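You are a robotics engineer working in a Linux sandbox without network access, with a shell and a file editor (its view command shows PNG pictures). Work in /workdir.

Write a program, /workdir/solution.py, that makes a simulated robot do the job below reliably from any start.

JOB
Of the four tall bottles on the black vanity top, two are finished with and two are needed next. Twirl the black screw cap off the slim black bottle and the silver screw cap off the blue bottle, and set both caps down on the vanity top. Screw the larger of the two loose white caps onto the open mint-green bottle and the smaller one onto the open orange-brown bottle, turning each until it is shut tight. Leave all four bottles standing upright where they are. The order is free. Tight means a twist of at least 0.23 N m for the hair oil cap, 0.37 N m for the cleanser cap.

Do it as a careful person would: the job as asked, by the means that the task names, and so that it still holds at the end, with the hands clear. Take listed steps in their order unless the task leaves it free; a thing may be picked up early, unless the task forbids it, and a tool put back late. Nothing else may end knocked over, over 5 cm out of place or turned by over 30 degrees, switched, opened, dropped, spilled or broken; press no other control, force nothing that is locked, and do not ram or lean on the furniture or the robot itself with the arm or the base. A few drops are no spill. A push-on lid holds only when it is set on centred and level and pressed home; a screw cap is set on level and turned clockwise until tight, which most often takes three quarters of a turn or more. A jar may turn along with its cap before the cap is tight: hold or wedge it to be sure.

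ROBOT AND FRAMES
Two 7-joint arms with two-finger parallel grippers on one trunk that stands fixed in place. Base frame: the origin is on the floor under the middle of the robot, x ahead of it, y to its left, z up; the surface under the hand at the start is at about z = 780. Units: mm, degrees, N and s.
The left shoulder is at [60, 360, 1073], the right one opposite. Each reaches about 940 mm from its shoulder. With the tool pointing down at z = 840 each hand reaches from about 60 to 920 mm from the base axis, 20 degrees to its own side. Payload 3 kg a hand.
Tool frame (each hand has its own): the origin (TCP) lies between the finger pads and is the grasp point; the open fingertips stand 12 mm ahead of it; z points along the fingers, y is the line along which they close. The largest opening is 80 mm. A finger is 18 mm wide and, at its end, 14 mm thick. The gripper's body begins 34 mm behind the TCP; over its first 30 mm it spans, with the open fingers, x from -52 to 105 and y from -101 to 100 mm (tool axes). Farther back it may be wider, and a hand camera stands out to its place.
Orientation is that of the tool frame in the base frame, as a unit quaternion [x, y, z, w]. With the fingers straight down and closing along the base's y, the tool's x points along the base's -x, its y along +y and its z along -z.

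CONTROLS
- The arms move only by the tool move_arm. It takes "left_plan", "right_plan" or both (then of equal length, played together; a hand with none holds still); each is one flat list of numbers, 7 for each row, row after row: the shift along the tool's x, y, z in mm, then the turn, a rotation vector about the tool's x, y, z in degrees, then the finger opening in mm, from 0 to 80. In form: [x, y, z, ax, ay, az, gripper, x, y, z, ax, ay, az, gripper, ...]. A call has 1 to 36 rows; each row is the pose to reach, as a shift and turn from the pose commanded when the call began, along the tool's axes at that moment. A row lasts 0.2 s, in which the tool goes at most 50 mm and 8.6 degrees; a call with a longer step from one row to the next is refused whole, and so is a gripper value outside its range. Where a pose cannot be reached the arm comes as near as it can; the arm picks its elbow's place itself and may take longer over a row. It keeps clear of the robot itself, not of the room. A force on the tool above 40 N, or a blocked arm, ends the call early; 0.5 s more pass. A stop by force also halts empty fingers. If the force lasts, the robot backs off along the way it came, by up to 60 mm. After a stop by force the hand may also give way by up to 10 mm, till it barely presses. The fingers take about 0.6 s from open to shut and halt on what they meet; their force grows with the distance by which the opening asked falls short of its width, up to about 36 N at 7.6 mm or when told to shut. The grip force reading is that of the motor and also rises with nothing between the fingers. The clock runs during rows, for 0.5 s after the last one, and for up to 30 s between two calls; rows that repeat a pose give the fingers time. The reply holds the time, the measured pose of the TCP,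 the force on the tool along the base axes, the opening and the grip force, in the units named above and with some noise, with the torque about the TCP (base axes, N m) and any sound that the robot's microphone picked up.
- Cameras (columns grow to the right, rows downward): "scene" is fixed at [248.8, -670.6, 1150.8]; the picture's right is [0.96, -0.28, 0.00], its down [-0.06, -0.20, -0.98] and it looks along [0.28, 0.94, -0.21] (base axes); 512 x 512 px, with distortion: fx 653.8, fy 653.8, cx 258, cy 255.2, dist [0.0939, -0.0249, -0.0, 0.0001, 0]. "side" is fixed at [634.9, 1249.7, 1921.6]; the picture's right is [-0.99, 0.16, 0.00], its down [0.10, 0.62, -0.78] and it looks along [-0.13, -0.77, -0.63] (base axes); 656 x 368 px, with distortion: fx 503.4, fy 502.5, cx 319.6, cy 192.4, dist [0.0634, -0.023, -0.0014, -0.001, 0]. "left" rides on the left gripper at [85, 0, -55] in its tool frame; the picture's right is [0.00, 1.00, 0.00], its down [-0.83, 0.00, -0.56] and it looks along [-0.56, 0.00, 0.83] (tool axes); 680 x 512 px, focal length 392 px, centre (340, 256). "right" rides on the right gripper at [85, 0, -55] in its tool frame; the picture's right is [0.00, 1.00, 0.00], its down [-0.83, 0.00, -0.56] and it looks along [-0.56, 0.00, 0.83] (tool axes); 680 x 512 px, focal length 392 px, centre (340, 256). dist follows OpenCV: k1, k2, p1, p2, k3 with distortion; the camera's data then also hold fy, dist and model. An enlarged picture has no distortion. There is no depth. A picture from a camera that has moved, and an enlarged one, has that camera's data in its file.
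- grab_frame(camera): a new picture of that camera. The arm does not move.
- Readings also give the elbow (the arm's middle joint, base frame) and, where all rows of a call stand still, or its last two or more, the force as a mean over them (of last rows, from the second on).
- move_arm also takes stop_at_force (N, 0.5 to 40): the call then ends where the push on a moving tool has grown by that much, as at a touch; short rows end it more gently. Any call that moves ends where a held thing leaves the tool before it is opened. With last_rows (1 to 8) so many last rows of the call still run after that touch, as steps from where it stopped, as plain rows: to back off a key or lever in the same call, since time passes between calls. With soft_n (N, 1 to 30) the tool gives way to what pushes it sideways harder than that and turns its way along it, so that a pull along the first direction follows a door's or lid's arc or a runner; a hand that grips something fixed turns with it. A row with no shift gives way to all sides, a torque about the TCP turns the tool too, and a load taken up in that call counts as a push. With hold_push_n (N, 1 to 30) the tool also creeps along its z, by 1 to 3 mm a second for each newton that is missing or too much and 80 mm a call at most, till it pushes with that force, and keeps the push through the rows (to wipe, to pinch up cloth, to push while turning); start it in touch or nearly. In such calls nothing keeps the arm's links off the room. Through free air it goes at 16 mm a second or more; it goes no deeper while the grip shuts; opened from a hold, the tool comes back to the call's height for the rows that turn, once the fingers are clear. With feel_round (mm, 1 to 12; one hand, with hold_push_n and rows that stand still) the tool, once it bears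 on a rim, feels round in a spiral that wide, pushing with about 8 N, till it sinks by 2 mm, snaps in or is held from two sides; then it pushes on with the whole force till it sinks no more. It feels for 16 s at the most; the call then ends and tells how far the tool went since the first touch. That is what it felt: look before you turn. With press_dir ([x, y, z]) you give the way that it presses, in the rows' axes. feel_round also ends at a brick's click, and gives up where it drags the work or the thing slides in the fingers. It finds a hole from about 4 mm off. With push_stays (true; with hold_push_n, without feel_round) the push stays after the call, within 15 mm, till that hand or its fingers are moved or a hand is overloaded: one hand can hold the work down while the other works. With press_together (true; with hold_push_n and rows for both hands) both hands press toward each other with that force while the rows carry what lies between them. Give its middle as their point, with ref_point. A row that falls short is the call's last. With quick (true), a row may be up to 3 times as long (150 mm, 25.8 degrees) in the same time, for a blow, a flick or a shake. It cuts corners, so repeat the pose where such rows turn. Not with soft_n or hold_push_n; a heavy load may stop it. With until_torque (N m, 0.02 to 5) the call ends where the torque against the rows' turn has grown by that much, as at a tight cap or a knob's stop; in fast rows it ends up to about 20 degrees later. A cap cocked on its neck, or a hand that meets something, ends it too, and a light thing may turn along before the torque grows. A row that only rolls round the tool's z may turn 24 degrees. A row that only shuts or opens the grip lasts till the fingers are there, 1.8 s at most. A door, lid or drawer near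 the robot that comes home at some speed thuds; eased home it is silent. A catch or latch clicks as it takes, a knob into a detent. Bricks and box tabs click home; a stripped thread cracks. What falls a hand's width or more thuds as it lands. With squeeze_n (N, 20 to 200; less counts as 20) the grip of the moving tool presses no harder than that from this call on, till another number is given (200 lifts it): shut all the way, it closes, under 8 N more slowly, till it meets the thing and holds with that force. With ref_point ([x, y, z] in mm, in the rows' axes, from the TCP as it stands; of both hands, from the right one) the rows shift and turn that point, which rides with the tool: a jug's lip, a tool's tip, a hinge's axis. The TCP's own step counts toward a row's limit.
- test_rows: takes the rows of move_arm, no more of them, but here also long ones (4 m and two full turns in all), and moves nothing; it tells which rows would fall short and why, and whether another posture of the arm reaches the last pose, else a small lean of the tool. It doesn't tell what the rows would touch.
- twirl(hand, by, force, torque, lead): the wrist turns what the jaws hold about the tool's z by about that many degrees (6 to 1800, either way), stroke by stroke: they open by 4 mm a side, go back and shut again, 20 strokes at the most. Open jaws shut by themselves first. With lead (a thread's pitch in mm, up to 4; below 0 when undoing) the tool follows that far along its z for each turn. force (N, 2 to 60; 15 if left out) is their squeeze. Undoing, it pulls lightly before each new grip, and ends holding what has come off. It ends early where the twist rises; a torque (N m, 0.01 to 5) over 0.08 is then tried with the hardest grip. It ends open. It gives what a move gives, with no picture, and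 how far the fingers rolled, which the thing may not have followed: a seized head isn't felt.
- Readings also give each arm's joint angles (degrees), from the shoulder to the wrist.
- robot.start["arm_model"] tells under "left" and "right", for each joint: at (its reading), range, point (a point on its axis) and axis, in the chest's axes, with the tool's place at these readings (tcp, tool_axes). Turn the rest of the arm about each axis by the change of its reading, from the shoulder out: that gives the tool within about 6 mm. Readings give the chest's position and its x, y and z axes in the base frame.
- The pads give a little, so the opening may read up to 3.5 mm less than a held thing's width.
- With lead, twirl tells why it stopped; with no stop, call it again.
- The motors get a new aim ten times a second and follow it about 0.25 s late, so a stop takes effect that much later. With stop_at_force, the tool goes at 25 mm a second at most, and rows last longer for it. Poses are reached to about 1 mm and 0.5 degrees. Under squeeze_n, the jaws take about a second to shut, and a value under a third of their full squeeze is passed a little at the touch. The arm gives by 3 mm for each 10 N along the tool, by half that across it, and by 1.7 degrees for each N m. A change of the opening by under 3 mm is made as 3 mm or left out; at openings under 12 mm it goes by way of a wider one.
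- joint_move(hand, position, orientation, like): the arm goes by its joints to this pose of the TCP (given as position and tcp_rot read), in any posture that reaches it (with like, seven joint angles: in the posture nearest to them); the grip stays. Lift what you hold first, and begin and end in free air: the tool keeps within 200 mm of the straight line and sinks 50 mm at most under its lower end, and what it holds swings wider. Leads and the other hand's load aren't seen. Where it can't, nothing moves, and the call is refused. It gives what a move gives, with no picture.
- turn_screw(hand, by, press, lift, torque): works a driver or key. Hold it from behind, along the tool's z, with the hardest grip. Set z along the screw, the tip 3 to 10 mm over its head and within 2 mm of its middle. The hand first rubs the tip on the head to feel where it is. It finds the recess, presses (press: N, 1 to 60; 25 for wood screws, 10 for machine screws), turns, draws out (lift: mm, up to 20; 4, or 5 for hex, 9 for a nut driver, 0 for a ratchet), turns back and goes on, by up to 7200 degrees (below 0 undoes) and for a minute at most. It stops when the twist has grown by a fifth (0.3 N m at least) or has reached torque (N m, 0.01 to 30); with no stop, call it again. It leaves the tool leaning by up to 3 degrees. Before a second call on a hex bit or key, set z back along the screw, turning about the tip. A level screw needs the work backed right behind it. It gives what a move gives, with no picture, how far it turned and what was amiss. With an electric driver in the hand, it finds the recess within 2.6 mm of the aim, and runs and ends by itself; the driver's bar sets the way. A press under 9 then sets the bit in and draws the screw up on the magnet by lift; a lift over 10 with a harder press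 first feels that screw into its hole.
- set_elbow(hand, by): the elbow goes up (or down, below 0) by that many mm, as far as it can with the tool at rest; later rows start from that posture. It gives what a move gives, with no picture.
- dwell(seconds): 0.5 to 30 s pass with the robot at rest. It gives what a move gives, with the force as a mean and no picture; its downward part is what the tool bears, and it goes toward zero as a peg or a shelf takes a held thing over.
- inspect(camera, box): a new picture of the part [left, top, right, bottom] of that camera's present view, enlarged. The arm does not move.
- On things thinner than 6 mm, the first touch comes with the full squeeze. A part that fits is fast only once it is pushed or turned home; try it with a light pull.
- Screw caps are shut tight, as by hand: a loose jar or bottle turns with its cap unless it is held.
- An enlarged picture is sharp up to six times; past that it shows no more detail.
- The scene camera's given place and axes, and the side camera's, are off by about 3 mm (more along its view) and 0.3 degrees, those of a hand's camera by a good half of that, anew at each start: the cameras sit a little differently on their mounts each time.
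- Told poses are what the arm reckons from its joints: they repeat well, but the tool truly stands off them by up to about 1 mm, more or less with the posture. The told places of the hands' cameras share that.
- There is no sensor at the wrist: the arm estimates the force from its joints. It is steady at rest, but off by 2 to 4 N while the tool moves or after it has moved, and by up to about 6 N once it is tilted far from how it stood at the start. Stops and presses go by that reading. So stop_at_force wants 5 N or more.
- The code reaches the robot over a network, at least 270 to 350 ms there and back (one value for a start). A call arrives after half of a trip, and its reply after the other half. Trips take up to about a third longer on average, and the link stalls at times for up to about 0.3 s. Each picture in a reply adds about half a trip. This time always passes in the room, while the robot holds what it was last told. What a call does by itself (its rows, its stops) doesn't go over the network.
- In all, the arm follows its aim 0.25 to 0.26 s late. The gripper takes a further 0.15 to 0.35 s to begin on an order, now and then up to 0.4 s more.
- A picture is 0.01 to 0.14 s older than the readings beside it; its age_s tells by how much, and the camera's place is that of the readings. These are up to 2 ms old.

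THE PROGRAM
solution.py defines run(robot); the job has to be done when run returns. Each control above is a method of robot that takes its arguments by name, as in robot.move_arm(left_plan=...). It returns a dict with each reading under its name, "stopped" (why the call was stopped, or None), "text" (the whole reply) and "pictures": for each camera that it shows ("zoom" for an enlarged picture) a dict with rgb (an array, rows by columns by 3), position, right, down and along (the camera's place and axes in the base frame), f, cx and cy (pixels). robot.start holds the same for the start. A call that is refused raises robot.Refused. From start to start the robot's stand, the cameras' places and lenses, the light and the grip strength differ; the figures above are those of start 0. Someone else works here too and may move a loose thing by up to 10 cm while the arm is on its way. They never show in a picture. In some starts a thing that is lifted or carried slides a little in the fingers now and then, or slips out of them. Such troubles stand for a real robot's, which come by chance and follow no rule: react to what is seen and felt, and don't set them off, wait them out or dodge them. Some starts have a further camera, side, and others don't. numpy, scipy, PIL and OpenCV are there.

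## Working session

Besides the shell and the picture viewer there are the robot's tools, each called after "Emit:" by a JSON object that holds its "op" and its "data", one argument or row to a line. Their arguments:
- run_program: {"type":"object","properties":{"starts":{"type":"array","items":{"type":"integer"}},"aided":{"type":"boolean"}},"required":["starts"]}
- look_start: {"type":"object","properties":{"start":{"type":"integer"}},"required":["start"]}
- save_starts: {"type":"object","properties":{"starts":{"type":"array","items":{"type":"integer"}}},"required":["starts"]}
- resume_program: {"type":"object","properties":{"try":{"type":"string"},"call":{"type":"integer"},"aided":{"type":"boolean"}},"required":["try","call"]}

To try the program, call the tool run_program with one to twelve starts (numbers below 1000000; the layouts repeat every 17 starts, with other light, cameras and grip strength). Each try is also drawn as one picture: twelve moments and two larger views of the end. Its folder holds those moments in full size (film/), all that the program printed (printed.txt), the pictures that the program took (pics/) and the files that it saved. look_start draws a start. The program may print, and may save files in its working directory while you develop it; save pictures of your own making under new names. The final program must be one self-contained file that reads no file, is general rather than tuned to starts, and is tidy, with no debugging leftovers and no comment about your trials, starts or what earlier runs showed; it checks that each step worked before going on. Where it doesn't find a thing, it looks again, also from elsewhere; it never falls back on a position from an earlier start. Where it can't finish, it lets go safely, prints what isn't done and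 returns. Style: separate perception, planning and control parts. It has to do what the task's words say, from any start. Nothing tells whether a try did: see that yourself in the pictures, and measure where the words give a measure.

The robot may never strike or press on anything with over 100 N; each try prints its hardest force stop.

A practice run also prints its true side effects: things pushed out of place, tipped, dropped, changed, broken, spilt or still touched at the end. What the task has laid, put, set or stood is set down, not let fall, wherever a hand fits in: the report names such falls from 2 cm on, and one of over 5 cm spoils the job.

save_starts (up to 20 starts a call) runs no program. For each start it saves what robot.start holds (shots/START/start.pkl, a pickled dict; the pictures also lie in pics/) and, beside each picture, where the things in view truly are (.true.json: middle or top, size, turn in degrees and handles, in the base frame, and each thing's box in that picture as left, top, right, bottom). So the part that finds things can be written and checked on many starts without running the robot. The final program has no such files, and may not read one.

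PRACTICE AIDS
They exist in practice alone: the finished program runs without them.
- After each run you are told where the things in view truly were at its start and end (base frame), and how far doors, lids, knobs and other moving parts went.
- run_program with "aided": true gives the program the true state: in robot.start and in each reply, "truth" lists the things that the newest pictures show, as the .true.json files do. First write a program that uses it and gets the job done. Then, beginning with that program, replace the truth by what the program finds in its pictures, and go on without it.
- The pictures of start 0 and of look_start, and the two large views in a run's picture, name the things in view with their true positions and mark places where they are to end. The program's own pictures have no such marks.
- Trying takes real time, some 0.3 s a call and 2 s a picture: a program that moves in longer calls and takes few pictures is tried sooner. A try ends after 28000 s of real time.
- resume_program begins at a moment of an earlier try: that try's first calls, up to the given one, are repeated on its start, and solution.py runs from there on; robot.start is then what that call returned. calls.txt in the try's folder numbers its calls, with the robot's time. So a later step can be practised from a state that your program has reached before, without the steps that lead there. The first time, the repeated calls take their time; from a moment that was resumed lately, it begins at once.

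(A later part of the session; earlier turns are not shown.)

```bash
cd /workdir/dev; cat p4_job.py
```

```text
# --------------------------------------------------------------------- job

TRIES = 5
LOOKOUTS = ((470, 150, 0), (380, 220, 0), (560, 130, -50), (520, 300, 35))  # the left hand's x, y and yaw
CIRCUIT = ((150, 0, 0), (40, 0, 55), (40, 0, -55), (40, 90, 0), (40, 180, 0))  # rise, turn and step aside
APPROACH = ((150, 130), (100, 0), (45, 0), (0, 0))  # the holding hand's stops: short of the bottle, and above
SIGHT_GAP = 45.0  # a bottle's top shows past the fingers and a held cap from this far over it
PITCH = 3.0
SPARE_TWIST = 0.15  # a cap is wound up by this much more than it needs, where the grip allows


class Job:
    """The steps of the job. The right hand caps while the left one holds; to uncap they change roles."""

    def __init__(self, robot):
        readings = dict(robot.start)
        self.left, self.right = (Arm(robot, side, readings) for side in HANDS)
        self.top, self.holder = self.right, self.left
        self.scene = Scene()
        self.done = set()
        self.calibrated = set()
        self.held = None  # the top hand's grip on the cap that it carries
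        self.lane = None  # the holder's yaw while it is near a bottle

    def set_posture(self, arm, level):
        """Turn a hand's fingers level or down, with the other arm out of the way of the swing."""
        if arm.level != level:
            other = self.left if arm is self.right else self.right
            other.stand_by(other.level)
            arm.stand_by(level)

    # looking

    def survey(self):
        """Find all things with both hands' cameras, from further places as long as one is missing."""
        arms, views = (self.left, self.right), []
        for arm in arms:
            self.set_posture(arm, level=False)
        for x, y, yaw in LOOKOUTS:
            for arm in sorted(arms, key=lambda a: abs(a.place[1])):
                arm.go((x, arm.outward * y, STAND_BY[2]), from_above(arm.outward * yaw))
            views = [arm.look() for arm in arms]
            missing = self.scene.read_bottles(views)
            if self.scene.row_middle is not None:
                missing += [cap for cap in self.scene.loose_caps() if not self.scene.read_cap(views, cap)]
            if not missing:
                break
        for thing in missing:
            self.scene.feet.pop(thing, None)
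            self.scene.lies.pop(thing, None)
        for bottle in BOTTLES:
            if self.scene.capped[bottle]:
                self.scene.lies.pop(bottle.cap, None)
        return missing

    def foot(self, bottle):
        if bottle not in self.scene.feet or self.scene.row_middle is None:
            raise Setback(f"the {bottle.name} is not seen standing in its row")
        return self.scene.feet[bottle]

    def calibrate(self, arm, other):
        """Measure how the arm's camera sits on its mount, by circling the green bottle."""
        foot, views = self.foot(GREEN), []
        other.stand_by(level=False, clear_of=foot)
        for rise, turn, aside in CIRCUIT:
            axes = from_above(self.scene.facing - arm.outward * turn)
            arm.go(foot + (self.scene.height(GREEN) + rise) * UP + aside * axes[:, 1], axes)
            views.append(arm.look())
        arm.go(at_height(foot, STAND_BY[2]) - 60 * heading(self.scene.facing), from_above(0))
        shape = body_shape(GREEN) + head_shape(GREEN, self.scene.capped[GREEN])
        foot, mount, score = fit_mount(views, shape, foot, 1.5, 0.06)
        log("calibrate", arm.side, mount, score, error_of(GREEN, foot))  #D
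        if score < SEEN:
            raise Setback(f"the {arm.side} camera could not be calibrated")
        arm.mount, self.scene.feet[GREEN] = mount, foot
        self.calibrated.add(arm)

    def circle(self, bottle, turns):
        """Views of a bottle's top from these yaws."""
        top, scene, views = self.top, self.scene, []
        hang = bottle.cap.height - GRIP_DEPTH if self.held else 0
        for turn in turns:
            top.go(self.foot(bottle) + (scene.height(bottle) + SIGHT_GAP + hang) * UP,
                   from_above(scene.facing - top.outward * turn))
            views.append(top.look())
        return views

    def sight(self, bottle):
        """The held bottle's foot as the top hand reckons it."""
        scene, held = self.scene, self.held
        cap, foot = bottle.cap, self.foot(bottle)
        views = self.circle(bottle, (30, 150))
        if held:
            self.check_grip()
            held.read(views[-1])
            for view in views:
                view.hide_upright(view.tcp + view.axes @ held.middle - cap.height / 2 * UP, cap.radius + 1, cap.height)
        shape = top_shape(bottle, scene.capped[bottle])
        near, _ = search(views, shape, grid(foot, 2, 2, 2))
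        foot, mount, score = fit_mount(views, shape, near, 0.4, 0.02)
        log("sight", bottle.name, foot - self.holder.place, mount - self.top.mount, score, error_of(bottle, foot))  #D
        if score < GLIMPSED or gap(foot, self.holder.place) > 6:
            raise Setback(f"the top of the {bottle.name} is not seen over the holding hand")
        return foot

    # holding a bottle

    def hold(self, bottle):
        """Come up to a bottle from the front, looking at every stop, and grip it."""
        holder, scene = self.holder, self.scene
        holder.width = 80.0
        shape = bottle_shape(bottle, scene.capped[bottle])
        yaw = plan_hold(scene, bottle)
        for stop, (back, rise) in enumerate(APPROACH):
            foot = self.foot(bottle)
            place = at_height(foot, holding_height(bottle) + rise) - back * heading(yaw)
            if stop == 0:
                holder.move(self.round_the_front(place), from_front(yaw / 2 + 22 * holder.outward))
            holder.go(place, from_front(yaw), step=35.0 if stop == 0 else 18.0)
            self.lane = yaw
            seen = locate([holder.look()], shape, foot)
            log("hold", bottle.name, stop, error_of(bottle, seen))  #D
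            if seen is None or gap(seen, foot) > 8:
                raise Setback(f"the {bottle.name} is no longer where it was")
            if back:
                scene.feet[bottle] = seen
        holder.shut()
        if not holder.grips(bottle.radius):
            raise Setback(f"the {bottle.name} is not in the grip")
        scene.feet[bottle] = at_height(holder.place, TOP_Z)

    def round_the_front(self, place):
        """A place halfway between this one and the holder's stand-by, short of the top hand."""
        halfway = (place + np.array(STAND_BY) * (1, self.holder.outward, 1)) / 2
        return np.array([max(place[0] + 25, 440), halfway[1], halfway[2]])

    def let_go(self):
        """Open the holding hand and take it away."""
        holder = self.holder
        if self.lane is not None:
            holder.open(80)
            back, rise = APPROACH[0]
            if holder.place[2] < TOP_Z + rise:
                holder.go(holder.place - APPROACH[1][0] * heading(self.lane), step=18.0)
                holder.go(holder.place - (back - APPROACH[1][0]) * heading(self.lane) + rise * UP)
            holder.move(self.round_the_front(holder.place), from_front(self.lane / 2 + 22 * holder.outward))
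            self.lane = None
        holder.stand_by(holder.level)

    # carrying a cap

    def check_grip(self):
        cap = self.held.cap
        if not self.top.grips(cap.radius):
            self.held = None
            raise Setback(f"the {cap.name} is no longer in the grip")

    def reach_for(self, cap):
        """Come down round a loose cap, looking at every stop; tells whether it stayed in its place."""
        top, scene = self.top, self.scene
        place, yaw, lean = plan_pick(scene, cap, top.outward)
        top.rise()
        self.holder.stand_by(self.holder.level, clear_of=place)
        for stop, height in enumerate((TRAVEL_Z + 15, TOP_Z + 140, place[2] + 35, place[2])):
            before = scene.lies[cap]
            if height > place[2]:
                top.go(at_height(before.middle, height), from_above(yaw, lean))
            elif top.feel(at_height(before.middle, height), force=8):
                raise Setback(f"the fingers met something on the way to the {cap.name}")
            if not scene.read_cap([top.look()], cap):
                raise Setback(f"the {cap.name} is no longer where it was")
            if gap(before.middle, scene.lies[cap].middle) > (4 if stop else 8):
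                return False
            if stop:
                scene.lies[cap] = before  # the steepest view measures best
        return True

    def pick(self, bottle):
        """Take a loose cap and lift it."""
        top, scene, cap = self.top, self.scene, bottle.cap
        if cap not in scene.lies:
            raise Setback(f"the {cap.name} is not seen")
        top.width = pick_opening(cap)
        if not any(self.reach_for(cap) for _ in range(3)):
            raise Setback(f"the {cap.name} does not stay in one place")
        top.shut()
        if not top.grips(cap.radius):
            top.open(pick_opening(cap))
            raise Setback(f"the {cap.name} is not in the grip")
        middle = (scene.lies.pop(cap).middle - top.place) @ top.axes * (1, 0, 1)
        upright = UP @ top.axes
        self.held = Grip(bottle, middle, np.degrees(np.arctan2(upright[0], -upright[2])))
        top.rise()
        self.check_grip()

    def set_down(self):
        """Stand the carried cap on the vanity top, and see that it stands there."""
        top, scene, held = self.top, self.scene, self.held
        cap = held.cap
        to_hold = [other for other in scene.feet if other not in self.done and other != held.bottle]
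        top.rise()
        place, axes = plan_set_down(scene, held, top.outward, to_hold)
        self.holder.stand_by(self.holder.level, clear_of=place)
        top.go(at_height(place, top.place[2]), axes, step=25.0)
        top.go(place + 25 * UP, step=25.0)
        self.check_grip()
        touched = top.feel(at_height(place, TOP_Z + lowest_point(axes, 80) - 2))
        log("set_down", cap.name, touched, top.place, place, truth_of(cap))  #D
        self.check_grip()
        if top.place[2] > place[2] + 12:
            scene.bumps.append(top.place)
            raise Setback(f"the {cap.name} met something above the vanity top")
        scene.lies[cap] = Lie(at_height(top.place + top.axes @ held.middle, TOP_Z + cap.height / 2), UP)
        top.open(pick_opening(cap))
        self.held = None
        top.rise()
        if not scene.read_cap([top.look()], cap):
            raise Setback(f"the {cap.name} is not seen where it was set down")

    # turning a cap

    def wound_back(self, lean=0.0):
        """The top hand's axes that leave its wrist the longest stroke."""
        return from_above(self.scene.facing - self.top.outward * 150, lean)

    def straddle(self, bottle, foot):
        """Bring the open fingers round the cap on a bottle."""
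        top = self.top
        top.width = turning_opening(bottle.cap) + 6
        place = foot + (turning_height(bottle) - TOP_Z) * UP
        for rise in (28, 18):
            top.go(place + rise * UP, self.wound_back())
        if top.feel(place, force=8):
            raise Setback(f"the fingers met something on the way to the {bottle.cap.name}")

    def seat(self, bottle, foot):
        """Lower the carried cap, level, onto the neck until it rests on the thread."""
        top, cap, held = self.top, bottle.cap, self.held
        rim = held.middle - cap.height / 2 * tilted(held.tilt)
        if abs(held.tilt) > 12 or abs(rim[0]) > 6:
            raise Setback(f"the {cap.name} has slid in the fingers")
        axes = self.wound_back(held.tilt)
        hang = axes @ rim
        mouth = foot + bottle.height * UP
        travel = bottle.height - bottle.cap_rim

        def depth():
            return mouth[2] - (top.place + hang)[2]

        for rise in (16, 5):
            top.go(mouth + rise * UP - hang, axes, step=15.0)
        top.feel(mouth - travel * UP - hang)
        log("seat", cap.name, held.tilt, rim, depth(), top.reading("ft_force"))  #D
        if depth() < travel / 2 and top.grips(cap.radius):
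            top.play([np.zeros(6)] * 5, hold_push_n=8, feel_round=4)
            log("felt", depth(), top.place - (mouth - hang))  #D
        self.check_grip()
        if depth() < travel / 2:
            raise Setback(f"the {cap.name} did not go onto the neck")
        self.held = None
        self.scene.capped[bottle] = True
        place = at_height(foot, turning_height(bottle) + travel - depth())
        if gap(top.place, foot) > 1.5 or abs(top.place[2] - place[2]) > 2 or abs(held.tilt) > 2:
            top.open(turning_opening(cap))
            for rise in (4, 0):
                top.go(place + rise * UP, self.wound_back(), step=5.0)

    def wind_up(self, bottle):
        """Turn the cap on in small steps, till it bears ample twist or the pads slip; returns the most it bore."""
        top = self.top
        top.open(turning_opening(bottle.cap))
        top.go(top.place, self.wound_back())
        zero = top.twist(after=3.0)
        top.shut()
        if not top.grips(bottle.cap.radius):
            raise Setback(f"the {bottle.cap.name} is not in the grip")
        readings = [zero]
        for _ in range(30):
            peak = max(readings) - zero
            slipping = peak > 0.75 * bottle.twist and np.argmax(readings) < len(readings) - 5
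            if slipping or peak > bottle.twist + SPARE_TWIST:
                break
            readings.append(top.twist(after=3.0 if peak < 0.15 else 1.5))
        top.open(turning_opening(bottle.cap))
        unloaded = top.twist()
        log("wind_up", bottle.name, np.array(readings) - unloaded)  #D
        return max(readings) - (zero + unloaded) / 2

    def tighten(self, bottle):
        """Twirl the cap home, then wind it up until it is measured to be tight."""
        top = self.top
        borne = 0.0
        for _ in range(5):
            top.twirl(720, force=15, lead=PITCH, torque=bottle.twist + SPARE_TWIST)
            borne = max(borne, self.wind_up(bottle))
            if borne > bottle.twist + 0.05:
                break
        if borne < bottle.twist:
            raise Setback(f"the {bottle.cap.name} bore a twist of only {borne:.2f} N m")
        print(f"The {bottle.cap.name} bore a twist of {borne:.2f} N m.")

    def leave_cap(self):
        """Lift the opened fingers off a cap that is on its bottle; a pad that clings to it is rolled off."""
        top = self.top
        place = top.place
        for _ in range(4):
            if not top.feel(place + 20 * UP):
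                return
            log("CLINGS")  #D
            top.move(place)
            top.play([(0, 0, 0, 0, 0, 3.0 * row) for row in range(1, 6)])
        raise Setback("a cap clings to the fingers")

    def check_seated(self, bottle, foot):
        """See that the tight cap is level and home; one that is cocked is taken off again."""
        stands = cap_on_neck(self.circle(bottle, (150, 30)), bottle, foot)
        if stands is None:
            raise Setback(f"the {bottle.cap.name} is not seen on its bottle")
        rise, lean = stands
        if rise > 2.5 or lean > 6:
            self.straddle(bottle, foot + rise * UP)
            self.unscrew(bottle)
            raise Setback(f"the {bottle.cap.name} did not sit level and home")

    def unscrew(self, bottle):
        """Twirl the straddled cap off and lift it."""
        top, cap = self.top, bottle.cap
        top.twirl(-1080, force=40, lead=-PITCH, torque=1.0)
        if not top.grips(cap.radius):
            raise Setback(f"the {cap.name} did not come off")
        held = Grip(bottle, np.array([0, 0, cap.height / 2 - GRIP_DEPTH]), 0.0)
        if top.feel(top.place + 25 * UP, force=10) and top.grips(cap.radius):
            raise Setback(f"the {cap.name} still holds on its thread")
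        self.held = held
        self.scene.capped[bottle] = False
        top.rise()
        self.check_grip()
        held.read(top.look())  #D

    # the four parts of the job

    def take_roles(self, top, holder, bottle):
        for arm, other in ((holder, top), (top, holder)):
            if arm not in self.calibrated:
                self.calibrate(arm, other)
        self.top, self.holder = top, holder
        self.set_posture(top, level=False)
        self.set_posture(holder, level=True)
        holder.stand_by(level=True, clear_of=self.foot(bottle))

    def close_bottle(self, bottle):
        self.take_roles(self.right, self.left, bottle)
        top, scene = self.top, self.scene
        foot = self.foot(bottle)
        if not scene.capped[bottle]:
            self.pick(bottle)
            if abs(self.held.lean) > 5:
                self.set_down()
                self.pick(bottle)
        top.go(at_height(foot, TRAVEL_Z), from_above(scene.facing), step=25.0)
        if self.held:
            self.check_grip()
        self.hold(bottle)
        foot = self.sight(bottle)
        if self.held:
            self.seat(bottle, foot)
        else:
            self.straddle(bottle, foot)
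        self.tighten(bottle)
        self.leave_cap()
        self.check_seated(bottle, foot)
        top.rise()
        top.go(top.place, from_above(scene.facing))
        self.let_go()

    def open_bottle(self, bottle):
        self.take_roles(self.left, self.right, bottle)
        top, scene = self.top, self.scene
        if scene.capped[bottle]:
            top.width = pick_opening(bottle.cap)
            top.go(at_height(self.foot(bottle), TRAVEL_Z + 40), from_above(scene.facing))
            self.hold(bottle)
            self.straddle(bottle, self.sight(bottle))
            self.unscrew(bottle)
            top.go(top.place, from_above(scene.facing))
            self.let_go()
        else:
            self.pick(bottle)
        self.set_down()

    def clear_hands(self):
        """Leave whatever the hands are at, setting a carried cap down."""
        top = self.top
        if self.held and not top.grips(self.held.cap.radius):
            self.held = None
        if not self.held and top.opening < 45:
            top.open(max(top.opening + 10, 45))
            self.leave_cap()
        if not top.level:
            top.rise()
        if self.lane is not None:
            top.go(top.place, from_above(self.scene.facing))
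        if self.holder.level:
            self.let_go()
        if self.held:
            self.set_down()

    def recover(self):
        """Clear the hands and find all things anew."""
        for _ in range(3):
            try:
                self.clear_hands()
                return self.survey()
            except (Setback, self.top.robot.Refused) as setback:
                print(f"While clearing the hands: {setback}.")
        return []

    def do(self):
        """Do the four parts, each with a few tries; returns what is left undone."""
        self.recover()
        for bottle in TO_CLOSE + TO_OPEN:
            for _ in range(TRIES):
                if self.held:
                    return [f"the {self.held.cap.name} could not be set down, so the job was broken off"]
                try:
                    (self.close_bottle if bottle in TO_CLOSE else self.open_bottle)(bottle)
                    self.done.add(bottle)
                    break
                except (Setback, self.top.robot.Refused) as setback:
                    print(f"Looking again: {setback}.")
                    log("SETBACK", setback)  #D
                    self.recover()
        missing = self.recover()
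        for arm in (self.left, self.right):
            arm.stand_by(level=False)
        undone = [f"the {thing.name} is not seen standing on the vanity top" for thing in missing]
        for bottle in BOTTLES:
            if bottle not in self.done or self.scene.capped[bottle] != (bottle in TO_CLOSE):
                undone.append(f"the {bottle.name} is not {'shut tight' if bottle in TO_CLOSE else 'uncapped'}")
        return undone


def run(robot):
    undone = Job(robot).do()
    print(f"Not done: {'; '.join(undone)}." if undone else "Done: two bottles uncapped, two shut tight.")
```

```bash
cd /workdir/dev; cat p1_perc.py
```

```text
# -------------------------------------------------------------- perception

SEEN = 0.5  # a thing counts as seen when this share of its outline shows
SURE = 0.6  # from this share on it is not sought elsewhere
GLIMPSED = 0.3  # enough for a thing that a hand is known to hold
HELD_MARGIN = 7.0  # a held thing hides this much of each pad


@dataclass(frozen=True)
class Part:
    """A cylinder of a thing, from low to high along the thing's axis; a disc where the two are equal.

    The cue tells its edge from the ground: a colour, or "plain" for an edge that may be light or dark.
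    """
    cue: str
    radius: float
    low: float
    high: float
    low_rim: bool = True
    high_rim: bool = True


def cap_shape(cap, middle=0.0, by_colour=True):
    """A cap with its middle at this height, its closed face toward the axis' end."""
    low, high = middle - cap.height / 2, middle + cap.height / 2 - CHAMFER
    return [Part("plain", cap.radius, low, high),
            Part("white" if by_colour and cap.colour == "white" else "plain", cap.radius - CHAMFER / 3, high, high)]


def head_shape(bottle, capped):
    """The cap on a bottle, or its bare neck, about the bottle's foot."""
    if capped:
        return cap_shape(bottle.cap, bottle.cap_rim + bottle.cap.height / 2)
    return [Part("plain", bottle.neck_radius, bottle.neck_foot + 2, bottle.height, low_rim=False),
            Part("plain", bottle.neck_radius, bottle.height, bottle.height)]


def top_shape(bottle, capped):
    """What is seen of a held bottle from above."""
    if capped:
        return head_shape(bottle, capped)
    return [Part("plain", bottle.radius, bottle.shoulder - 35, bottle.shoulder - 10, low_rim=False, high_rim=False),
            Part("plain", bottle.radius - CHAMFER, bottle.shoulder, bottle.shoulder, low_rim=False),
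            Part("plain", bottle.neck_radius, bottle.height, bottle.height)]


def body_shape(bottle):
    return [Part(bottle.colour, bottle.radius, 1, bottle.shoulder - 3, high_rim=False)]


def bottle_shape(bottle, capped):
    """A bottle about its foot."""
    return body_shape(bottle) + head_shape(bottle, capped)[:1]


class View:
    """A hand camera's picture, with what the hand's own fingers hide left out."""

    def __init__(self, picture, tcp, axes, opening, mount):
        self.rgb = cv2.GaussianBlur(np.asarray(picture["rgb"], np.float32), (0, 0), 0.8)
        self.told_eye = np.asarray(picture["position"], float)
        self.told_frame = np.array([picture["right"], picture["down"], picture["along"]], float)
        self.focus = float(picture["f"])
        self.middle = np.array([picture["cx"], picture["cy"]]) - 0.5
        self.tcp, self.axes = tcp, axes
        self.remount(mount)
        self.maps = {}
        self.open = np.zeros(self.rgb.shape[:2], np.uint8)
        self.open[2:-2, 2:-2] = 1
        inner = opening / 2 + (HELD_MARGIN if opening < 40 else 0)
        for side in (-1, 1):
            tip = [(x, side * (inner + y), z) for x in (-11, 11) for y in (-1, 15) for z in (-12, 13)]
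            stem = [(x, side * (inner + y), z) for x in (-12, 12) for y, z in ((5, -8), (16, -8), (5, -45), (30, -45))]
            for corners in (tip, stem):
                self.hide(tcp + np.array(corners) @ axes.T)

    def remount(self, mount):
        """Correct the camera's told pose by a shift and a turn (six values, tool axes)."""
        self.mount = np.array(mount, float)
        self.eye = self.told_eye + self.axes @ self.mount[:3]
        self.frame = Rotation.from_rotvec(self.axes @ self.mount[3:], degrees=True).apply(self.told_frame)

    def copy(self):
        twin = copy.copy(self)
        twin.open = self.open.copy()
        return twin

    def hide(self, corners):
        """Leave out the convex body with these corners."""
        pixels = np.clip(self.project(corners), -5000, 5000)
        cv2.fillConvexPoly(self.open, cv2.convexHull(np.round(pixels).astype(np.int32)), 0)

    def hide_upright(self, foot, radius, height):
        ring = foot + radius * heading(np.arange(0, 360, 30))
        self.hide(np.vstack([ring, ring + height * UP]))

    def project(self, points):
        local = (points - self.eye) @ self.frame.T
        return self.middle + self.focus * local[..., :2] / np.maximum(local[..., 2:], 1.0)

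    def scale(self, points):
        """Pixels to the mm at these points."""
        return self.focus / np.maximum((points - self.eye) @ self.frame[2], 30)

    def likeness(self, cue):
        """A map that falls by 1 or more across the edge of a thing with this cue; the plain one is in colour."""
        if cue not in self.maps:
            red, green, blue = cv2.split(self.rgb)
            if cue == "green":
                value = np.clip((green - np.maximum(red, blue)) / (green + 20), 0, 0.22) / 0.11
            elif cue == "blue":
                value = np.clip((blue - np.maximum(red, green)) / (blue + 20), 0, 0.5) / 0.22
            elif cue == "orange":
                value = np.clip((red - np.maximum(green, blue)) / (red + 20), 0.1, 0.55) / 0.2
            elif cue == "white":
                value = np.log(self.rgb.min(2) + 15) / 0.3
            elif cue == "black":
                value = -np.log(self.rgb.max(2) + 10) / 0.3
            else:
                value = np.log(self.rgb + 15) / 0.35
            self.maps[cue] = value.astype(np.float32)
        return self.maps[cue]

    def grain(self, blur):
        """Two maps of how clearly the edges round each pixel run one way: cosine and sine of twice their angle."""
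        if blur not in self.maps:
            bright = self.likeness("plain")
            dx, dy = (cv2.Sobel(bright, cv2.CV_32F, *order, scale=0.125) for order in ((1, 0), (0, 1)))
            xx, yy, xy = (cv2.GaussianBlur(a.sum(2), (0, 0), blur) for a in (dx * dx, dy * dy, dx * dy))
            total = xx + yy + np.median(xx + yy) + 0.004
            self.maps[blur] = (xx - yy) / total, 2 * xy / total
        return self.maps[blur]

    @staticmethod
    def read(image, pixels, blend=cv2.INTER_LINEAR):
        flat = pixels.reshape(-1, 2).astype(np.float32)
        padded = np.vstack([flat, np.zeros((-len(flat) % 1024, 2), np.float32)]).reshape(-1, 1024, 2)
        values = cv2.remap(image, padded, None, blend).reshape(-1, *image.shape[2:])
        return values[:len(flat)].reshape(pixels.shape[:-1] + image.shape[2:])

    def shows(self, pixels):
        return self.read(self.open, pixels, cv2.INTER_NEAREST) > 0

    def drop(self, cue, inside, outside):
        """How far the likeness falls from inside to outside."""
        likeness = self.likeness(cue)
        fall = self.read(likeness, inside) - self.read(likeness, outside)
        return np.linalg.norm(fall, axis=-1) if cue == "plain" else fall

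    def support(self, cue, pixels, normals, reach):
        """How well (up to 1) the picture bears out an edge at each pixel, give or take reach pixels."""
        if cue != "plain":
            return np.clip(self.drop(cue, pixels - reach * normals, pixels + reach * normals), -0.5, 1)
        cosine, sine = self.grain(int(np.clip(round(0.5 * np.median(reach)), 1, 4)))
        x, y = normals[..., 0], normals[..., 1]
        return self.read(cosine, pixels) * (x * x - y * y) + self.read(sine, pixels) * 2 * x * y


def outline(view, part, origins, axis, spacing):
    """Pixels on a cylinder's outline for each origin, their outward normals, and the length each stands for."""
    origins = np.atleast_2d(origins)[:, None]
    to_eye = view.eye - origins
    along = (to_eye @ axis)[..., None]
    across = to_eye - along * axis
    front = unit(across + 1e-6)
    side = np.cross(axis, front)
    graze = np.arccos(np.minimum(part.radius / np.maximum(np.linalg.norm(across, axis=-1, keepdims=True), 1e-6), 1))

    def spread(length):
        count = max(2, int(round(length / spacing)))
        return ((np.arange(count) + 0.5) / count)[None, :, None]

    points, strides = [], []
    if part.high > part.low:
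        heights = part.low + (part.high - part.low) * spread(part.high - part.low)
        for sign in (-1, 1):
            points.append(origins + part.radius * (np.cos(graze) * front + sign * np.sin(graze) * side) + heights * axis)
            strides.append(np.broadcast_to(axis * (part.high - part.low) / heights.size, points[-1].shape))
    for shown, height, face_seen in ((part.low_rim, part.low, along < part.low),
                                     (part.high_rim, part.high, along >= part.high)):
        if shown:
            share = 2 * spread(np.pi * part.radius) - 1
            half_arc = np.where(face_seen, np.pi - graze, graze)
            angle = np.pi * face_seen + half_arc * share
            points.append(origins + part.radius * (np.cos(angle) * front + np.sin(angle) * side) + height * axis)
            strides.append((np.cos(angle) * side - np.sin(angle) * front) * part.radius * 2 * half_arc / share.size)
    points, strides = np.concatenate(points, 1), np.concatenate(strides, 1)
    pixels = view.project(points)
    tangents = (view.project(points + 0.01 * strides) - pixels) / 0.01
    normals = unit(tangents)[..., ::-1] * [1, -1]
    outward = pixels - view.project(origins + (part.low + part.high) / 2 * axis)
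    return pixels, normals * np.sign((normals * outward).sum(-1, keepdims=True)), np.linalg.norm(tangents, axis=-1)


def match(views, shape, origins, axis, slack):
    """For each origin, the share of the shape's outline that the views show as an edge, within slack mm."""
    total, weight = np.zeros(len(origins)), np.zeros(len(origins))
    for view in views:
        whole, seen, borne_out = 1e-6, 1e-6, 0.0
        for part in shape:
            pixels, normals, lengths = outline(view, part, origins, axis, 0.45 * part.radius)
            scale = view.scale(origins + (part.low + part.high) / 2 * axis)
            reach = np.maximum(slack * scale, 2)[:, None, None]
            lengths = np.minimum(lengths, part.radius * scale[:, None])
            shown = lengths * (view.shows(pixels - reach * normals) & view.shows(pixels + reach * normals))
            whole += lengths.sum(1)
            seen += shown.sum(1)
            borne_out += (shown * view.support(part.cue, pixels, normals, reach)).sum(1)
        trust = np.clip((seen / whole - 0.3) / 0.5, 0, 1)
        total += trust * borne_out / seen
        weight += trust
    return total / np.maximum(weight, 0.6)


def edge_offsets(view, part, pixels, normals, reach):
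    """Where the nearest clear edge lies along each normal (pixels), and how clear it is (0 to 1)."""
    steps = np.arange(-reach, reach + 0.01, 0.5)
    line = pixels[:, None] + steps[None, :, None] * normals[:, None]
    inside, outside = line - 1.5 * normals[:, None], line + 1.5 * normals[:, None]
    fall = view.drop(part.cue, inside, outside)
    best = np.argmax(np.sqrt(np.maximum(fall, 0)) * np.exp(-0.5 * (steps / reach) ** 2), 1)
    contrast = np.linalg.norm(view.read(view.rgb, inside) - view.read(view.rgb, outside), axis=-1)
    contrast *= np.abs(steps - steps[best, None]) <= 2.5
    mass = np.maximum(contrast - 0.6 * contrast.max(1, keepdims=True), 0)
    return (mass @ steps) / np.maximum(mass.sum(1), 1e-6), np.clip(fall.max(1) / 0.6, 0, 1)


def fit(views, shape, pose_of, values, slack, doubt=5.0, swell_doubt=1.0):
    """Adjust the values until the shape at pose_of(values) = (origin, axis) lies on the views' edges.

    The doubt is how far each value may well be off at first, the swell's how many pixels the shape's size may.
    """
    first = np.append(values, 0.0)
    values = first.copy()
    stiffness = np.diag(4 / np.append(np.broadcast_to(doubt, len(first) - 1), swell_doubt) ** 2)
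    pairs = [(view, part) for view in views for part in shape]

    def trace(trial):
        origin, axis = pose_of(trial[:-1])
        outlines = [outline(view, part, origin, axis, 0.1 * part.radius) for view, part in pairs]
        return [((pixels + trial[-1] * normals)[0], normals[0], lengths[0]) for pixels, normals, lengths in outlines]

    for width in slack * np.array([1, 1, 0.6, 0.4, 0.25, 0.25]):
        moved = [trace(values + 0.05 * step) for step in np.eye(len(values))]
        origin, axis = pose_of(values[:-1])
        normal_matrix, pull = stiffness.copy(), stiffness @ (first - values)
        for index, (pixels, normals, lengths) in enumerate(trace(values)):
            view, part = pairs[index]
            seen = view.shows(pixels - 3 * normals) & view.shows(pixels + 3 * normals)
            if seen.sum() < 8:
                continue
            reach = np.ceil(max(2.5, width * view.scale(origin + part.high * axis)))
            offset, clear = edge_offsets(view, part, pixels[seen], normals[seen], reach)
            slopes = np.stack([((m[index][0] - pixels) * normals).sum(1)[seen] / 0.05 for m in moved])
            weighted = slopes * clear * np.minimum(lengths[seen] / 3, 1) / (1 + (offset / (0.4 * reach)) ** 2)
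            normal_matrix += weighted @ slopes.T
            pull += weighted @ offset
        values += np.linalg.solve(normal_matrix, pull)
    return values[:-1]


def quality(views, shape, origin, axis=UP):
    return float(match(views, shape, origin[None], axis, 2.0)[0])


def grid(middle, half_x, half_y, step):
    xs, ys = np.meshgrid(np.arange(-half_x, half_x + 0.1, step), np.arange(-half_y, half_y + 0.1, step))
    return np.stack([xs.ravel(), ys.ravel(), np.zeros(xs.size)], 1) + middle


def search(views, shape, origins, axis=UP):
    """The best place for the shape at or near one of these origins: (origin, quality)."""
    scores = np.concatenate([match(views, shape, chunk, axis, 3.5)
                             for chunk in np.array_split(origins, len(origins) // 3000 + 1)])
    found = []
    for _ in range(5):
        peak = origins[np.argmax(scores)]
        scores[np.linalg.norm(origins - peak, axis=1) < 7] = -1
        close = grid(peak, 4, 4, 1.0)
        fine = match(views, shape, close, axis, 1.5)
        found.append((fine.max(), close[np.argmax(fine)]))
    best = max(found, key=lambda item: item[0])[1]
    origin = at_height(fit(views, shape, lambda v: (at_height(v, best[2]), axis), best[:2], 2.0), best[2])
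    return origin, quality(views, shape, origin, axis)
```

```bash
cd /workdir/dev; cat p1b_perc.py p2_plan.py pD.py; cat sum.sh ed.py
```

```text
@dataclass(frozen=True)
class Lie:
    """A cap's middle, and the direction of its closed face from there."""
    middle: np.ndarray
    axis: np.ndarray


def locate(views, shape, expected, axis=UP):
    """Where a thing is that was last seen at this place, or None where the views don't show it."""
    for half in (4, 132):
        origin, score = search(views, shape, grid(expected, half, half, 4), axis)
        log("locate", half, origin, score)  #D
        if score > (SURE if half == 4 else SEEN):
            return origin
    return None


def is_capped(views, bottle, foot):
    capped, bare = (quality(views, head_shape(bottle, state), foot) for state in (True, False))
    log("is_capped", bottle.name, capped, bare)  #D
    return capped > bare


def fit_mount(views, shape, origin, shift_doubt, turn_doubt):
    """A standing thing's place and the camera's mount, from one hand's views of it at several yaws."""
    def pose_of(values):
        for view in views:
            view.remount(values[2:])
        return at_height(values, origin[2]), UP

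    values = np.r_[origin[:2], views[0].mount]
    doubt = [10] * 2 + [shift_doubt] * 3 + [turn_doubt] * 3
    values = fit(views, shape, pose_of, values, 2 + 2 * shift_doubt, doubt, swell_doubt=2.0)
    origin, _ = pose_of(values)
    return origin, values[2:], min(quality([view], shape, origin) for view in views)


def tilted(tilt):
    """The way that a held cap's closed face points (tool axes) when it is turned about the pads' line."""
    return np.array([np.sin(np.radians(tilt)), 0, -np.cos(np.radians(tilt))])


def cap_in_hand(view, cap, expected):
    """A held cap's middle (tool axes) and tilt as four values, or None where the picture doesn't show it."""
    def pose_of(values):
        return view.tcp + view.axes @ values[:3], view.axes @ tilted(values[3])

    shape = cap_shape(cap, by_colour=False)
    found = []
    for half, turns in ((3.75, [0]), (10, range(-18, 19, 6))):
        shifts = np.vstack([grid(0, half, half, 1.25)[:, [0, 2, 1]] + (0, aside, 0) for aside in (-1.2, 0, 1.2)])
        origins = pose_of(expected)[0] + shifts @ view.axes.T
        scores = [match([view], shape, origins, view.axes @ tilted(expected[3] + turn), 1.0) for turn in turns]
        turn, shift = np.unravel_index(np.argmax(scores), np.shape(scores))
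        values = expected + np.append(shifts[shift], turns[turn])
        for slack in (1.5, 0.8):
            values = fit([view], shape, pose_of, values, slack, swell_doubt=0.01)
        origin, axis = pose_of(values)
        found.append((match([view], shape, origin[None], axis, 1.0)[0], values))
    (near_score, near), (wide_score, wide) = found
    log("in_hand", cap.name, near, near_score, wide, wide_score, truth_in_hand(view, cap))  #D
    score, values = (wide_score, wide) if wide_score > near_score + 0.08 else (near_score, near)
    return values if score > SEEN else None


class Grip:
    """How a carried cap lies between the pads: its middle (tool axes) and its tilt."""

    def __init__(self, bottle, middle, lean):
        self.bottle, self.cap = bottle, bottle.cap
        self.middle, self.tilt = middle, lean
        self.lean = lean  # that of the hand when it took the cap

    def read(self, view):
        """See how the cap lies now; changes of depth and tilt too small to trust count as none."""
        before = np.append(self.middle, self.tilt)
        seen = cap_in_hand(view, self.cap, before)
        if seen is not None:
            now = np.where(np.abs(seen - before) > (0, np.inf, 2.5, 3), seen, before)
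            self.middle, self.tilt = now[:3], now[3]


def cap_on_neck(views, bottle, foot):
    """How far a cap stands above its shut height and how far it leans, or None where it isn't seen."""
    def pose_of(values):
        return foot + values[:3] + (bottle.cap_rim + bottle.cap.height / 2) * UP, unit(np.r_[np.radians(values[3:]), 1])

    shape = cap_shape(bottle.cap)
    shifts = np.vstack([grid(rise * UP, 4, 4, 1) for rise in range(-2, 16)])
    values = [*shifts[np.argmax(match(views, shape, pose_of(np.zeros(5))[0] + shifts, UP, 1.5))], 0, 0]
    values = fit(views, shape, pose_of, values, 2.0)
    score = quality(views, shape, *pose_of(values))
    log("on_neck", bottle.name, values, score, truth_of(bottle.cap))  #D
    return (values[2], np.hypot(*values[3:])) if score > SEEN else None


class Scene:
    """What is known of the vanity top."""

    def __init__(self):
        self.feet = {}
        self.capped = {bottle: bottle in TO_OPEN for bottle in BOTTLES}
        self.lies = {}
        self.bumps = []  # places where a cap met something unseen on its way down
        self.row_middle, self.facing = None, 0.0

    def loose_caps(self):
        return [bottle.cap for bottle in BOTTLES if not self.capped[bottle]]

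    def height(self, bottle):
        return bottle.cap_rim + bottle.cap.height if self.capped[bottle] else bottle.height

    def in_row_axes(self, places):
        """How far places are behind the row of bottles, and how far to the left of its middle."""
        return ((places - self.row_middle) @ heading(self.facing + turn) for turn in (0, 90))

    def read_bottles(self, views):
        """Find the bottles in views from above; returns those that were not found."""
        missing = []
        for bottle in BOTTLES:
            shape = bottle_shape(bottle, self.capped[bottle])
            foot = locate(views, shape, self.feet[bottle]) if bottle in self.feet else None
            if foot is None:
                foot, score = search(views, shape, grid(at_height(WORK_MIDDLE, TOP_Z), *WORK_HALF, 5))
                log("global", bottle.name, foot, score)  #D
                if score < SEEN:
                    missing.append(bottle)
                    continue
            self.feet[bottle] = foot
            log("bottle", bottle.name, error_of(bottle, foot))  #D
            if self.row_middle is not None:
                self.capped[bottle] = is_capped(views, bottle, foot)
        if self.row_middle is None and not missing:
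            feet = np.array(list(self.feet.values()))
            self.row_middle = feet.mean(0)
            along = np.linalg.svd(feet - self.row_middle)[2][0]
            self.facing = float(np.degrees(np.arctan(-along[0] / along[1])))
        return missing

    def read_cap(self, views, cap):
        """Find a loose cap among the other things; tells whether it was found."""
        shape = cap_shape(cap)
        known = self.lies.get(cap)
        views = [view.copy() for view in views]
        for view in views:
            for bottle, foot in self.feet.items():
                view.hide_upright(foot, bottle.radius + 2, self.height(bottle) + 2)
            for other, lie in self.lies.items():
                if other != cap:
                    view.hide_upright(at_height(lie.middle, TOP_Z), other.radius, other.height)
        middle = locate(views, shape, known.middle) if known else None
        if middle is None:
            origins = grid(at_height(WORK_MIDDLE, TOP_Z + cap.height / 2), *WORK_HALF, 4)
            behind, _ = self.in_row_axes(origins)
            middle, score = search(views, shape, origins[behind < ROOM_BEHIND])
            log("global", cap.name, middle, score)  #D
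            if score < SEEN:
                return False
        self.lies[cap] = Lie(middle, UP)
        log("cap", cap.name, error_of(cap, middle))  #D
        return True


# ---------------------------------------------------------------- planning

FINGER_REACH = 12.0  # the fingertips stand this far ahead of the TCP
BODY_BEHIND = 34.0
CAMERA_OUT = 105.0
FLANGE_OUT = 52.0
GRIP_DEPTH = 2.0  # of the TCP under a cap's top: only the pads' front halves bear, and these let go cleanly
LEANS = (0, -20, 30, 45)  # below 0 the camera's side goes down


def from_above(yaw, lean=0.0):
    """Tool axes with the fingers down and, at yaw 0, the camera toward the robot."""
    return Rotation.from_euler("ZY", [yaw, 180 + lean], degrees=True).as_matrix()


def from_front(yaw):
    """Tool axes with the fingers level along this yaw and the camera on top."""
    return from_above(yaw + 180, 90)


def hand_boxes(opening):
    """The hand as boxes in the tool's axes: (lowest corner, highest corner) for each."""
    half = opening / 2
    return np.array([[(-9, -half - 15, -10), (9, half + 15, FINGER_REACH)],
                     [(-11, -half - 30, -BODY_BEHIND), (11, half + 30, -10)],
                     [(-FLANGE_OUT, -101, -130), (FLANGE_OUT, 101, -BODY_BEHIND)],
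                     [(0, -30, -110), (CAMERA_OUT, 30, -BODY_BEHIND)],
                     [(-FLANGE_OUT, -70, -260), (70, 70, -130)]], float)


def lowest_point(axes, opening):
    """How far the hand reaches below its TCP."""
    return float(-(hand_boxes(opening) * axes[2]).min(1).sum(1).min())


def column(foot, radius, height):
    """Points on the wall of an upright cylinder."""
    ring = at_height(foot, TOP_Z) + radius * heading(np.arange(0, 360, 22.5))
    return np.vstack([ring + rise * UP for rise in np.linspace(0, height, int(height / 10) + 2)])


def cap_column(cap, lie):
    if abs(lie.axis[2]) > 0.9:
        return column(lie.middle, cap.radius, cap.height)
    return column(lie.middle, np.hypot(cap.radius, cap.height / 2), 2 * cap.radius)


def obstacles(scene, but):
    """Points on all the known things but one, and on the bound of the room behind the bottles."""
    points = [column(foot, bottle.radius, scene.height(bottle)) for bottle, foot in scene.feet.items() if bottle != but]
    points += [cap_column(cap, lie) for cap, lie in scene.lies.items() if cap != but]
    points += [column(place, 20, 30) for place in scene.bumps]
    wall = scene.row_middle + ROOM_BEHIND * heading(scene.facing)
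    points += [wall + aside * heading(scene.facing + 90) + np.arange(0, 400, 25)[:, None] * UP
               for aside in np.arange(-500, 501, 25)]
    return np.vstack(points)


def clearance(place, axes, opening, points):
    local = ((points - place) @ axes)[:, None]
    boxes = hand_boxes(opening)
    return float(np.linalg.norm(np.maximum(np.maximum(boxes[:, 0] - local, local - boxes[:, 1]), 0), axis=2).min())


def pick_opening(cap):
    return 2 * cap.radius + 24


def turning_opening(cap):
    """Wide enough to clear the cap, and narrow enough to pass the holding hand's camera."""
    return 2 * cap.radius + 10


def turning_height(bottle):
    """The height of the TCP that grips the shut cap."""
    return TOP_Z + bottle.cap_rim + bottle.cap.height - GRIP_DEPTH


def holding_height(bottle):
    """The height of the holding hand: its flange over the top, its camera under the turning hand."""
    under_hand = turning_height(bottle) + BODY_BEHIND - CAMERA_OUT - 10
    return float(np.clip(under_hand, TOP_Z + FLANGE_OUT + 8, TOP_Z + 75))


def lane_clearance(scene, bottle, yaw, points):
    """The room left to a hand that comes up to a bottle along this yaw."""
    place = at_height(scene.feet[bottle], holding_height(bottle))
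    return min(clearance(place - back * heading(yaw), from_front(yaw), 80, points) for back in (0, 50, 100))


def plan_hold(scene, bottle):
    """The yaw along which a hand comes up to a bottle."""
    points = obstacles(scene, bottle)
    for turn in sorted(range(-45, 46, 5), key=abs):
        if lane_clearance(scene, bottle, scene.facing + turn, points) > 4:
            return scene.facing + turn
    raise Setback(f"there is no room to hold the {bottle.name}")


def free_yaws(scene, outward):
    """The yaws that a hand's wrist allows, those facing the row first."""
    return [scene.facing - outward * turn for turn in sorted(range(-60, 211, 15), key=abs)]


def plan_pick(scene, cap, outward):
    """The TCP's place, the yaw and the lean for taking a loose cap; upright wherever there is room."""
    lie = scene.lies[cap]
    points = obstacles(scene, cap)
    opening = pick_opening(cap)
    for lean in LEANS:
        height = TOP_Z + max(cap.height - GRIP_DEPTH, lowest_point(from_above(0, lean), opening) + 2)
        place = at_height(lie.middle, height)
        for margin in (12, 5):
            for yaw in free_yaws(scene, outward):
                if clearance(place, from_above(yaw, lean), opening, points) > margin:
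                    return place, yaw, lean
    raise Setback(f"there is no room to take the {cap.name}")


def plan_set_down(scene, held, outward, to_hold):
    """The TCP's place and axes that stand a held cap in front of its bottle, out of the way to those still to hold."""
    bottle, cap, lean = held.bottle, held.cap, held.lean
    points = obstacles(scene, cap)
    _, own = scene.in_row_axes(scene.feet[bottle])
    for shift in sorted(range(-200, 201, 10), key=abs):
        spot = scene.row_middle - 88 * heading(scene.facing) + (own + shift) * heading(scene.facing + 90)
        taken = column(spot, cap.radius, cap.height)
        if abs(own + shift) > 260 or any(lane_clearance(scene, other, scene.facing, taken) < 6 for other in to_hold):
            continue
        if clearance(at_height(spot, TOP_Z + 14), from_above(scene.facing), 70, points) < 8:
            continue
        for yaw in free_yaws(scene, outward):
            axes = from_above(yaw, lean)
            upness = abs((axes @ tilted(held.tilt))[2])
            rise = upness * cap.height / 2 + np.sqrt(max(1 - upness ** 2, 0)) * cap.radius
            place = at_height(spot, TOP_Z + rise) - axes @ held.middle
            if clearance(place, axes, pick_opening(cap), points) > 8:
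                return place, axes
    raise Setback(f"there is no room to set down the {cap.name}")


# practice-only logging
import json, time
np.set_printoptions(precision=2, suppress=True, linewidth=250)
_NM = {BLACK: 'styling gel', BLUE: 'toner', GREEN: 'cleanser', ORANGE: 'hair oil'}
_NAME = {**{b: n + ' bottle' for b, n in _NM.items()}, **{b.cap: n + ' cap' for b, n in _NM.items()}}
_W = {}; _F = {'log': open('log.txt', 'w'), 'lab': open('labels.jsonl', 'w'), 'n': 0, 'carry': set()}
def log(*a):
    print('  ', *[round(float(x), 2) if isinstance(x, (float, np.floating)) else x for x in a], file=_F['log'], flush=True)
def truth_of(t):
    w = _W.get(_NAME[t]); return w and (w['centre'], w['tilt'])
def error_of(t, p):
    w = _W.get(_NAME[t]); return None if w is None or p is None else (p - w['centre'])[:2]
def truth_in_hand(view, cap):
    w = _W.get(_NAME[cap]); return w and ((np.array(w['centre']) - view.tcp) @ view.axes, w['tilt'])
def log_call(arm, control, arguments, reply):
    import sys
    _F['n'] += 1
    names = []; f = sys._getframe(1)
    while f and len(names) < 8: names.append(f.f_code.co_name); f = f.f_back
    where = [n for n in names if n not in ('call', 'play', 'move', 'go', 'look', '<listcomp>')][:2]
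    truth = [t for t in reply.get('truth', []) if t['name'] in _NAME.values()]
    if control == 'grab_frame':
        for t in truth:
            o = _W.get(t['name'])
            if o and np.linalg.norm(np.subtract(o['centre'], t['centre'])) > 3 and ('bottle' in t['name'] or max(o['centre'][2], t['centre'][2]) < 805):
                print('MOVED', _F['n'], t['name'], o['centre'], t['centre'], t['tilt']); log('MOVED', t['name'], o['centre'], t['centre'], t['tilt'])
            _W[t['name']] = t
        _F['lab'].write(json.dumps({'cam': arm.side, 'tag': where[0], 'n': _F['n'], 'truth': list(_W.values()), 'mount': arm.mount.tolist(),
            'pose': {h: [arm.readings[h + '_position'], arm.readings[h + '_tcp_rot'], arm.readings[h + '_opening']] for h in HANDS}}) + '\n'); _F['lab'].flush()
        print('#', _F['n'], where, 'look', arm.side, file=_F['log']); return
    print('#', _F['n'], where, control, arm.side, {k: v for k, v in arguments.items() if 'plan' not in k and k != 'hand'}, reply.get('stopped') or '', arm.place.round(1), 'o', arm.opening, arm.reading('grasp_force'),
          'F', arm.reading('ft_force').round(0), 'Tz', arm.reading('wrist_torque')[2], 'q', arm.reading('joint angles')[3:].round(), 't', reply.get('clock'), file=_F['log'], flush=True)
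    if control == 'twirl' or 'feel_round' in arguments:
        log(' | '.join(l for l in reply['text'].split('\n') if not l.startswith(('left_', 'right_', 'chest', 'clock', 'left j', 'right j'))))
#!/bin/bash
# brief of a run's logs
for d in /workdir/runs/$1_start*; do echo "== $(basename $d)"; grep "^   \($2\)" $d/log.txt | sed 's/ bottle//; s/white //; s/array//g; s/  */ /g' | cut -c1-${3:-170}; done
def sub(f,a,b,cnt=1):
    s=open(f).read(); assert s.count(a)>=1,(f,a); open(f,'w').write(s.replace(a,b) if cnt==0 else s.replace(a,b,cnt))
def between(f,a,b,new):
    s=open(f).read(); i=s.index(a); j=s.index(b,i); open(f,'w').write(s[:i]+new+s[j:])
```

```bash
cd /workdir; dev/sum.sh 019 'seat\|felt\|wind_up\|on_neck\|CLINGS\|SETBACK' 170
```

```text
== 019_start0
 seat large cap 0.23 [ 0.6 0. 26.5] 13.4 [0.7 0. 1. ]
 wind_up green [0.09 0.61 0.6 0.61 0.5 0.53 0.51]
 on_neck green [0.63 0.47 0.61 1.37 0.35] 0.65 ([582.0, 20.0, 937.0], 0)
 seat small cap -0.23 [ 1.15 0. 14. ] 8.1 [ 1.1 0.4 -0.4]
 wind_up orange [-0.03 0.34 0.35 0.39]
 on_neck orange [0.2 0.48 0.28 1.65 0.74] 0.67 ([594.0, -110.0, 924.0], 0)
== 019_start10
 seat large cap 0.23 [-0.04 0. 26.2 ] 14.9 [1.1 0. 1. ]
 wind_up green [0. 0.46 0.44 0.42 0.42 0.42 0.38]
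 on_neck green [0.06 0.06 0.28 1.17 0.11] 0.68 ([632.0, -136.0, 937.0], 0)
 seat small cap -0.11 [ 0.72 0. 13.4 ] 8.3 [ 1. -1.3 4.9]
 wind_up orange [-0.01 0.23 0.26 0.23 0.23 0.28 0.34 0.34 0.36 0.35 0.42]
 on_neck orange [-0.02 0.1 -0.25 1.71 0.54] 0.68 ([628.0, -265.0, 924.0], 0)
== 019_start4
 seat large cap -0.0 [ 0.08 0. 26. ] 14.4 [1.1 0.5 2.6]
 wind_up green [0.08 0.57 0.59 0.59 0.64]
 on_neck green [0.06 0.14 0.35 1.2 0.37] 0.65 ([610.0, -51.0, 937.0], 0)
 seat small cap 0.1 [ 0.08 0. 14. ] 8.4 [0.2 1.6 0.7]
 wind_up orange [-0.03 0.28 0.28 0.32 0.3 0.29 0.32 0.39]
 on_neck orange [0.33 0.16 0.51 1.93 0.54] 0.69 ([621.0, -180.0, 924.0], 0)
== 019_start7
 seat large cap 0.45 [-0.97 -0. 25.9 ] 15.4 [0.5 0. 1. ]
 wind_up green [0.03 0.6 ]
 on_neck green [0.02 0.3 0.13 1.21 0.21] 0.64 ([641.0, -75.0, 937.0], 0)
 seat small cap 0.11 [ 0.47 0. 14.7 ] 8.5 [-1.3 -0.2 1.5]
 wind_up orange [-0.02 0.47]
 on_neck orange [-0.23 0.02 0.04 1.38 1.08] 0.71 ([650.0, -204.0, 924.0], 0)
== 019_start8
 seat large cap 0.23 [-0.35 0. 25.4 ] 15.3 [-1.2 -1.3 -0.6]
 wind_up green [0.06 0.41 0.38 0.32 0.48 0.39 0.41 0.47 0.42 0.31]
 on_neck green [-1.57 0.27 0.64 0.09 0.37] 0.65 ([631.0, -71.0, 937.0], 1)
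 seat small cap -0.34 [ 1.33 -0. 14.2 ] 8.41 [-1.5 1.6 3.2]
 wind_up orange [-0.13 0.13 0.06 0.13 0.12 0.1 0.12]
 wind_up orange [0.11 0.29 0.32 0.23 0.19 0.2 0.17 0.09]
 wind_up orange [0.13 0.28 0.33 0.26 0.27 0.25 0.13 0.17]
 SETBACK the right arm did not reach its pose
 CLINGS
 wind_up orange [0.11 0.3 0.3 0.29 0.29 0.26 0.23]
 wind_up orange [0.02 0.22 0.31 0.34 0.23 0.24 0.23 0.22 0.17]
 on_neck orange [0.78 0.04 0.37 1.95 0.34] 0.7 ([620.0, -201.0, 924.0], 0)
== 019_start9
 seat large cap -0.11 [ 0.08 0. 26. ] 15.6 [ 0.8 -2.5 4.9]
 wind_up green [-0.08 0.48]
 on_neck green [0.24 0.13 0.68 1.17 0.28] 0.68 ([577.0, 27.0, 937.0], 0)
 seat small cap -0.24 [ 1.4 0. 14.3] 8.21 [ 0.9 -1.4 4.4]
 wind_up orange [-0.14 0.22 0.16 0.23 0.24 0.2 0.26]
 on_neck orange [ 0.66 -0.02 -0.17 1.66 0.84] 0.67 ([588.0, -103.0, 924.0], 0)
```

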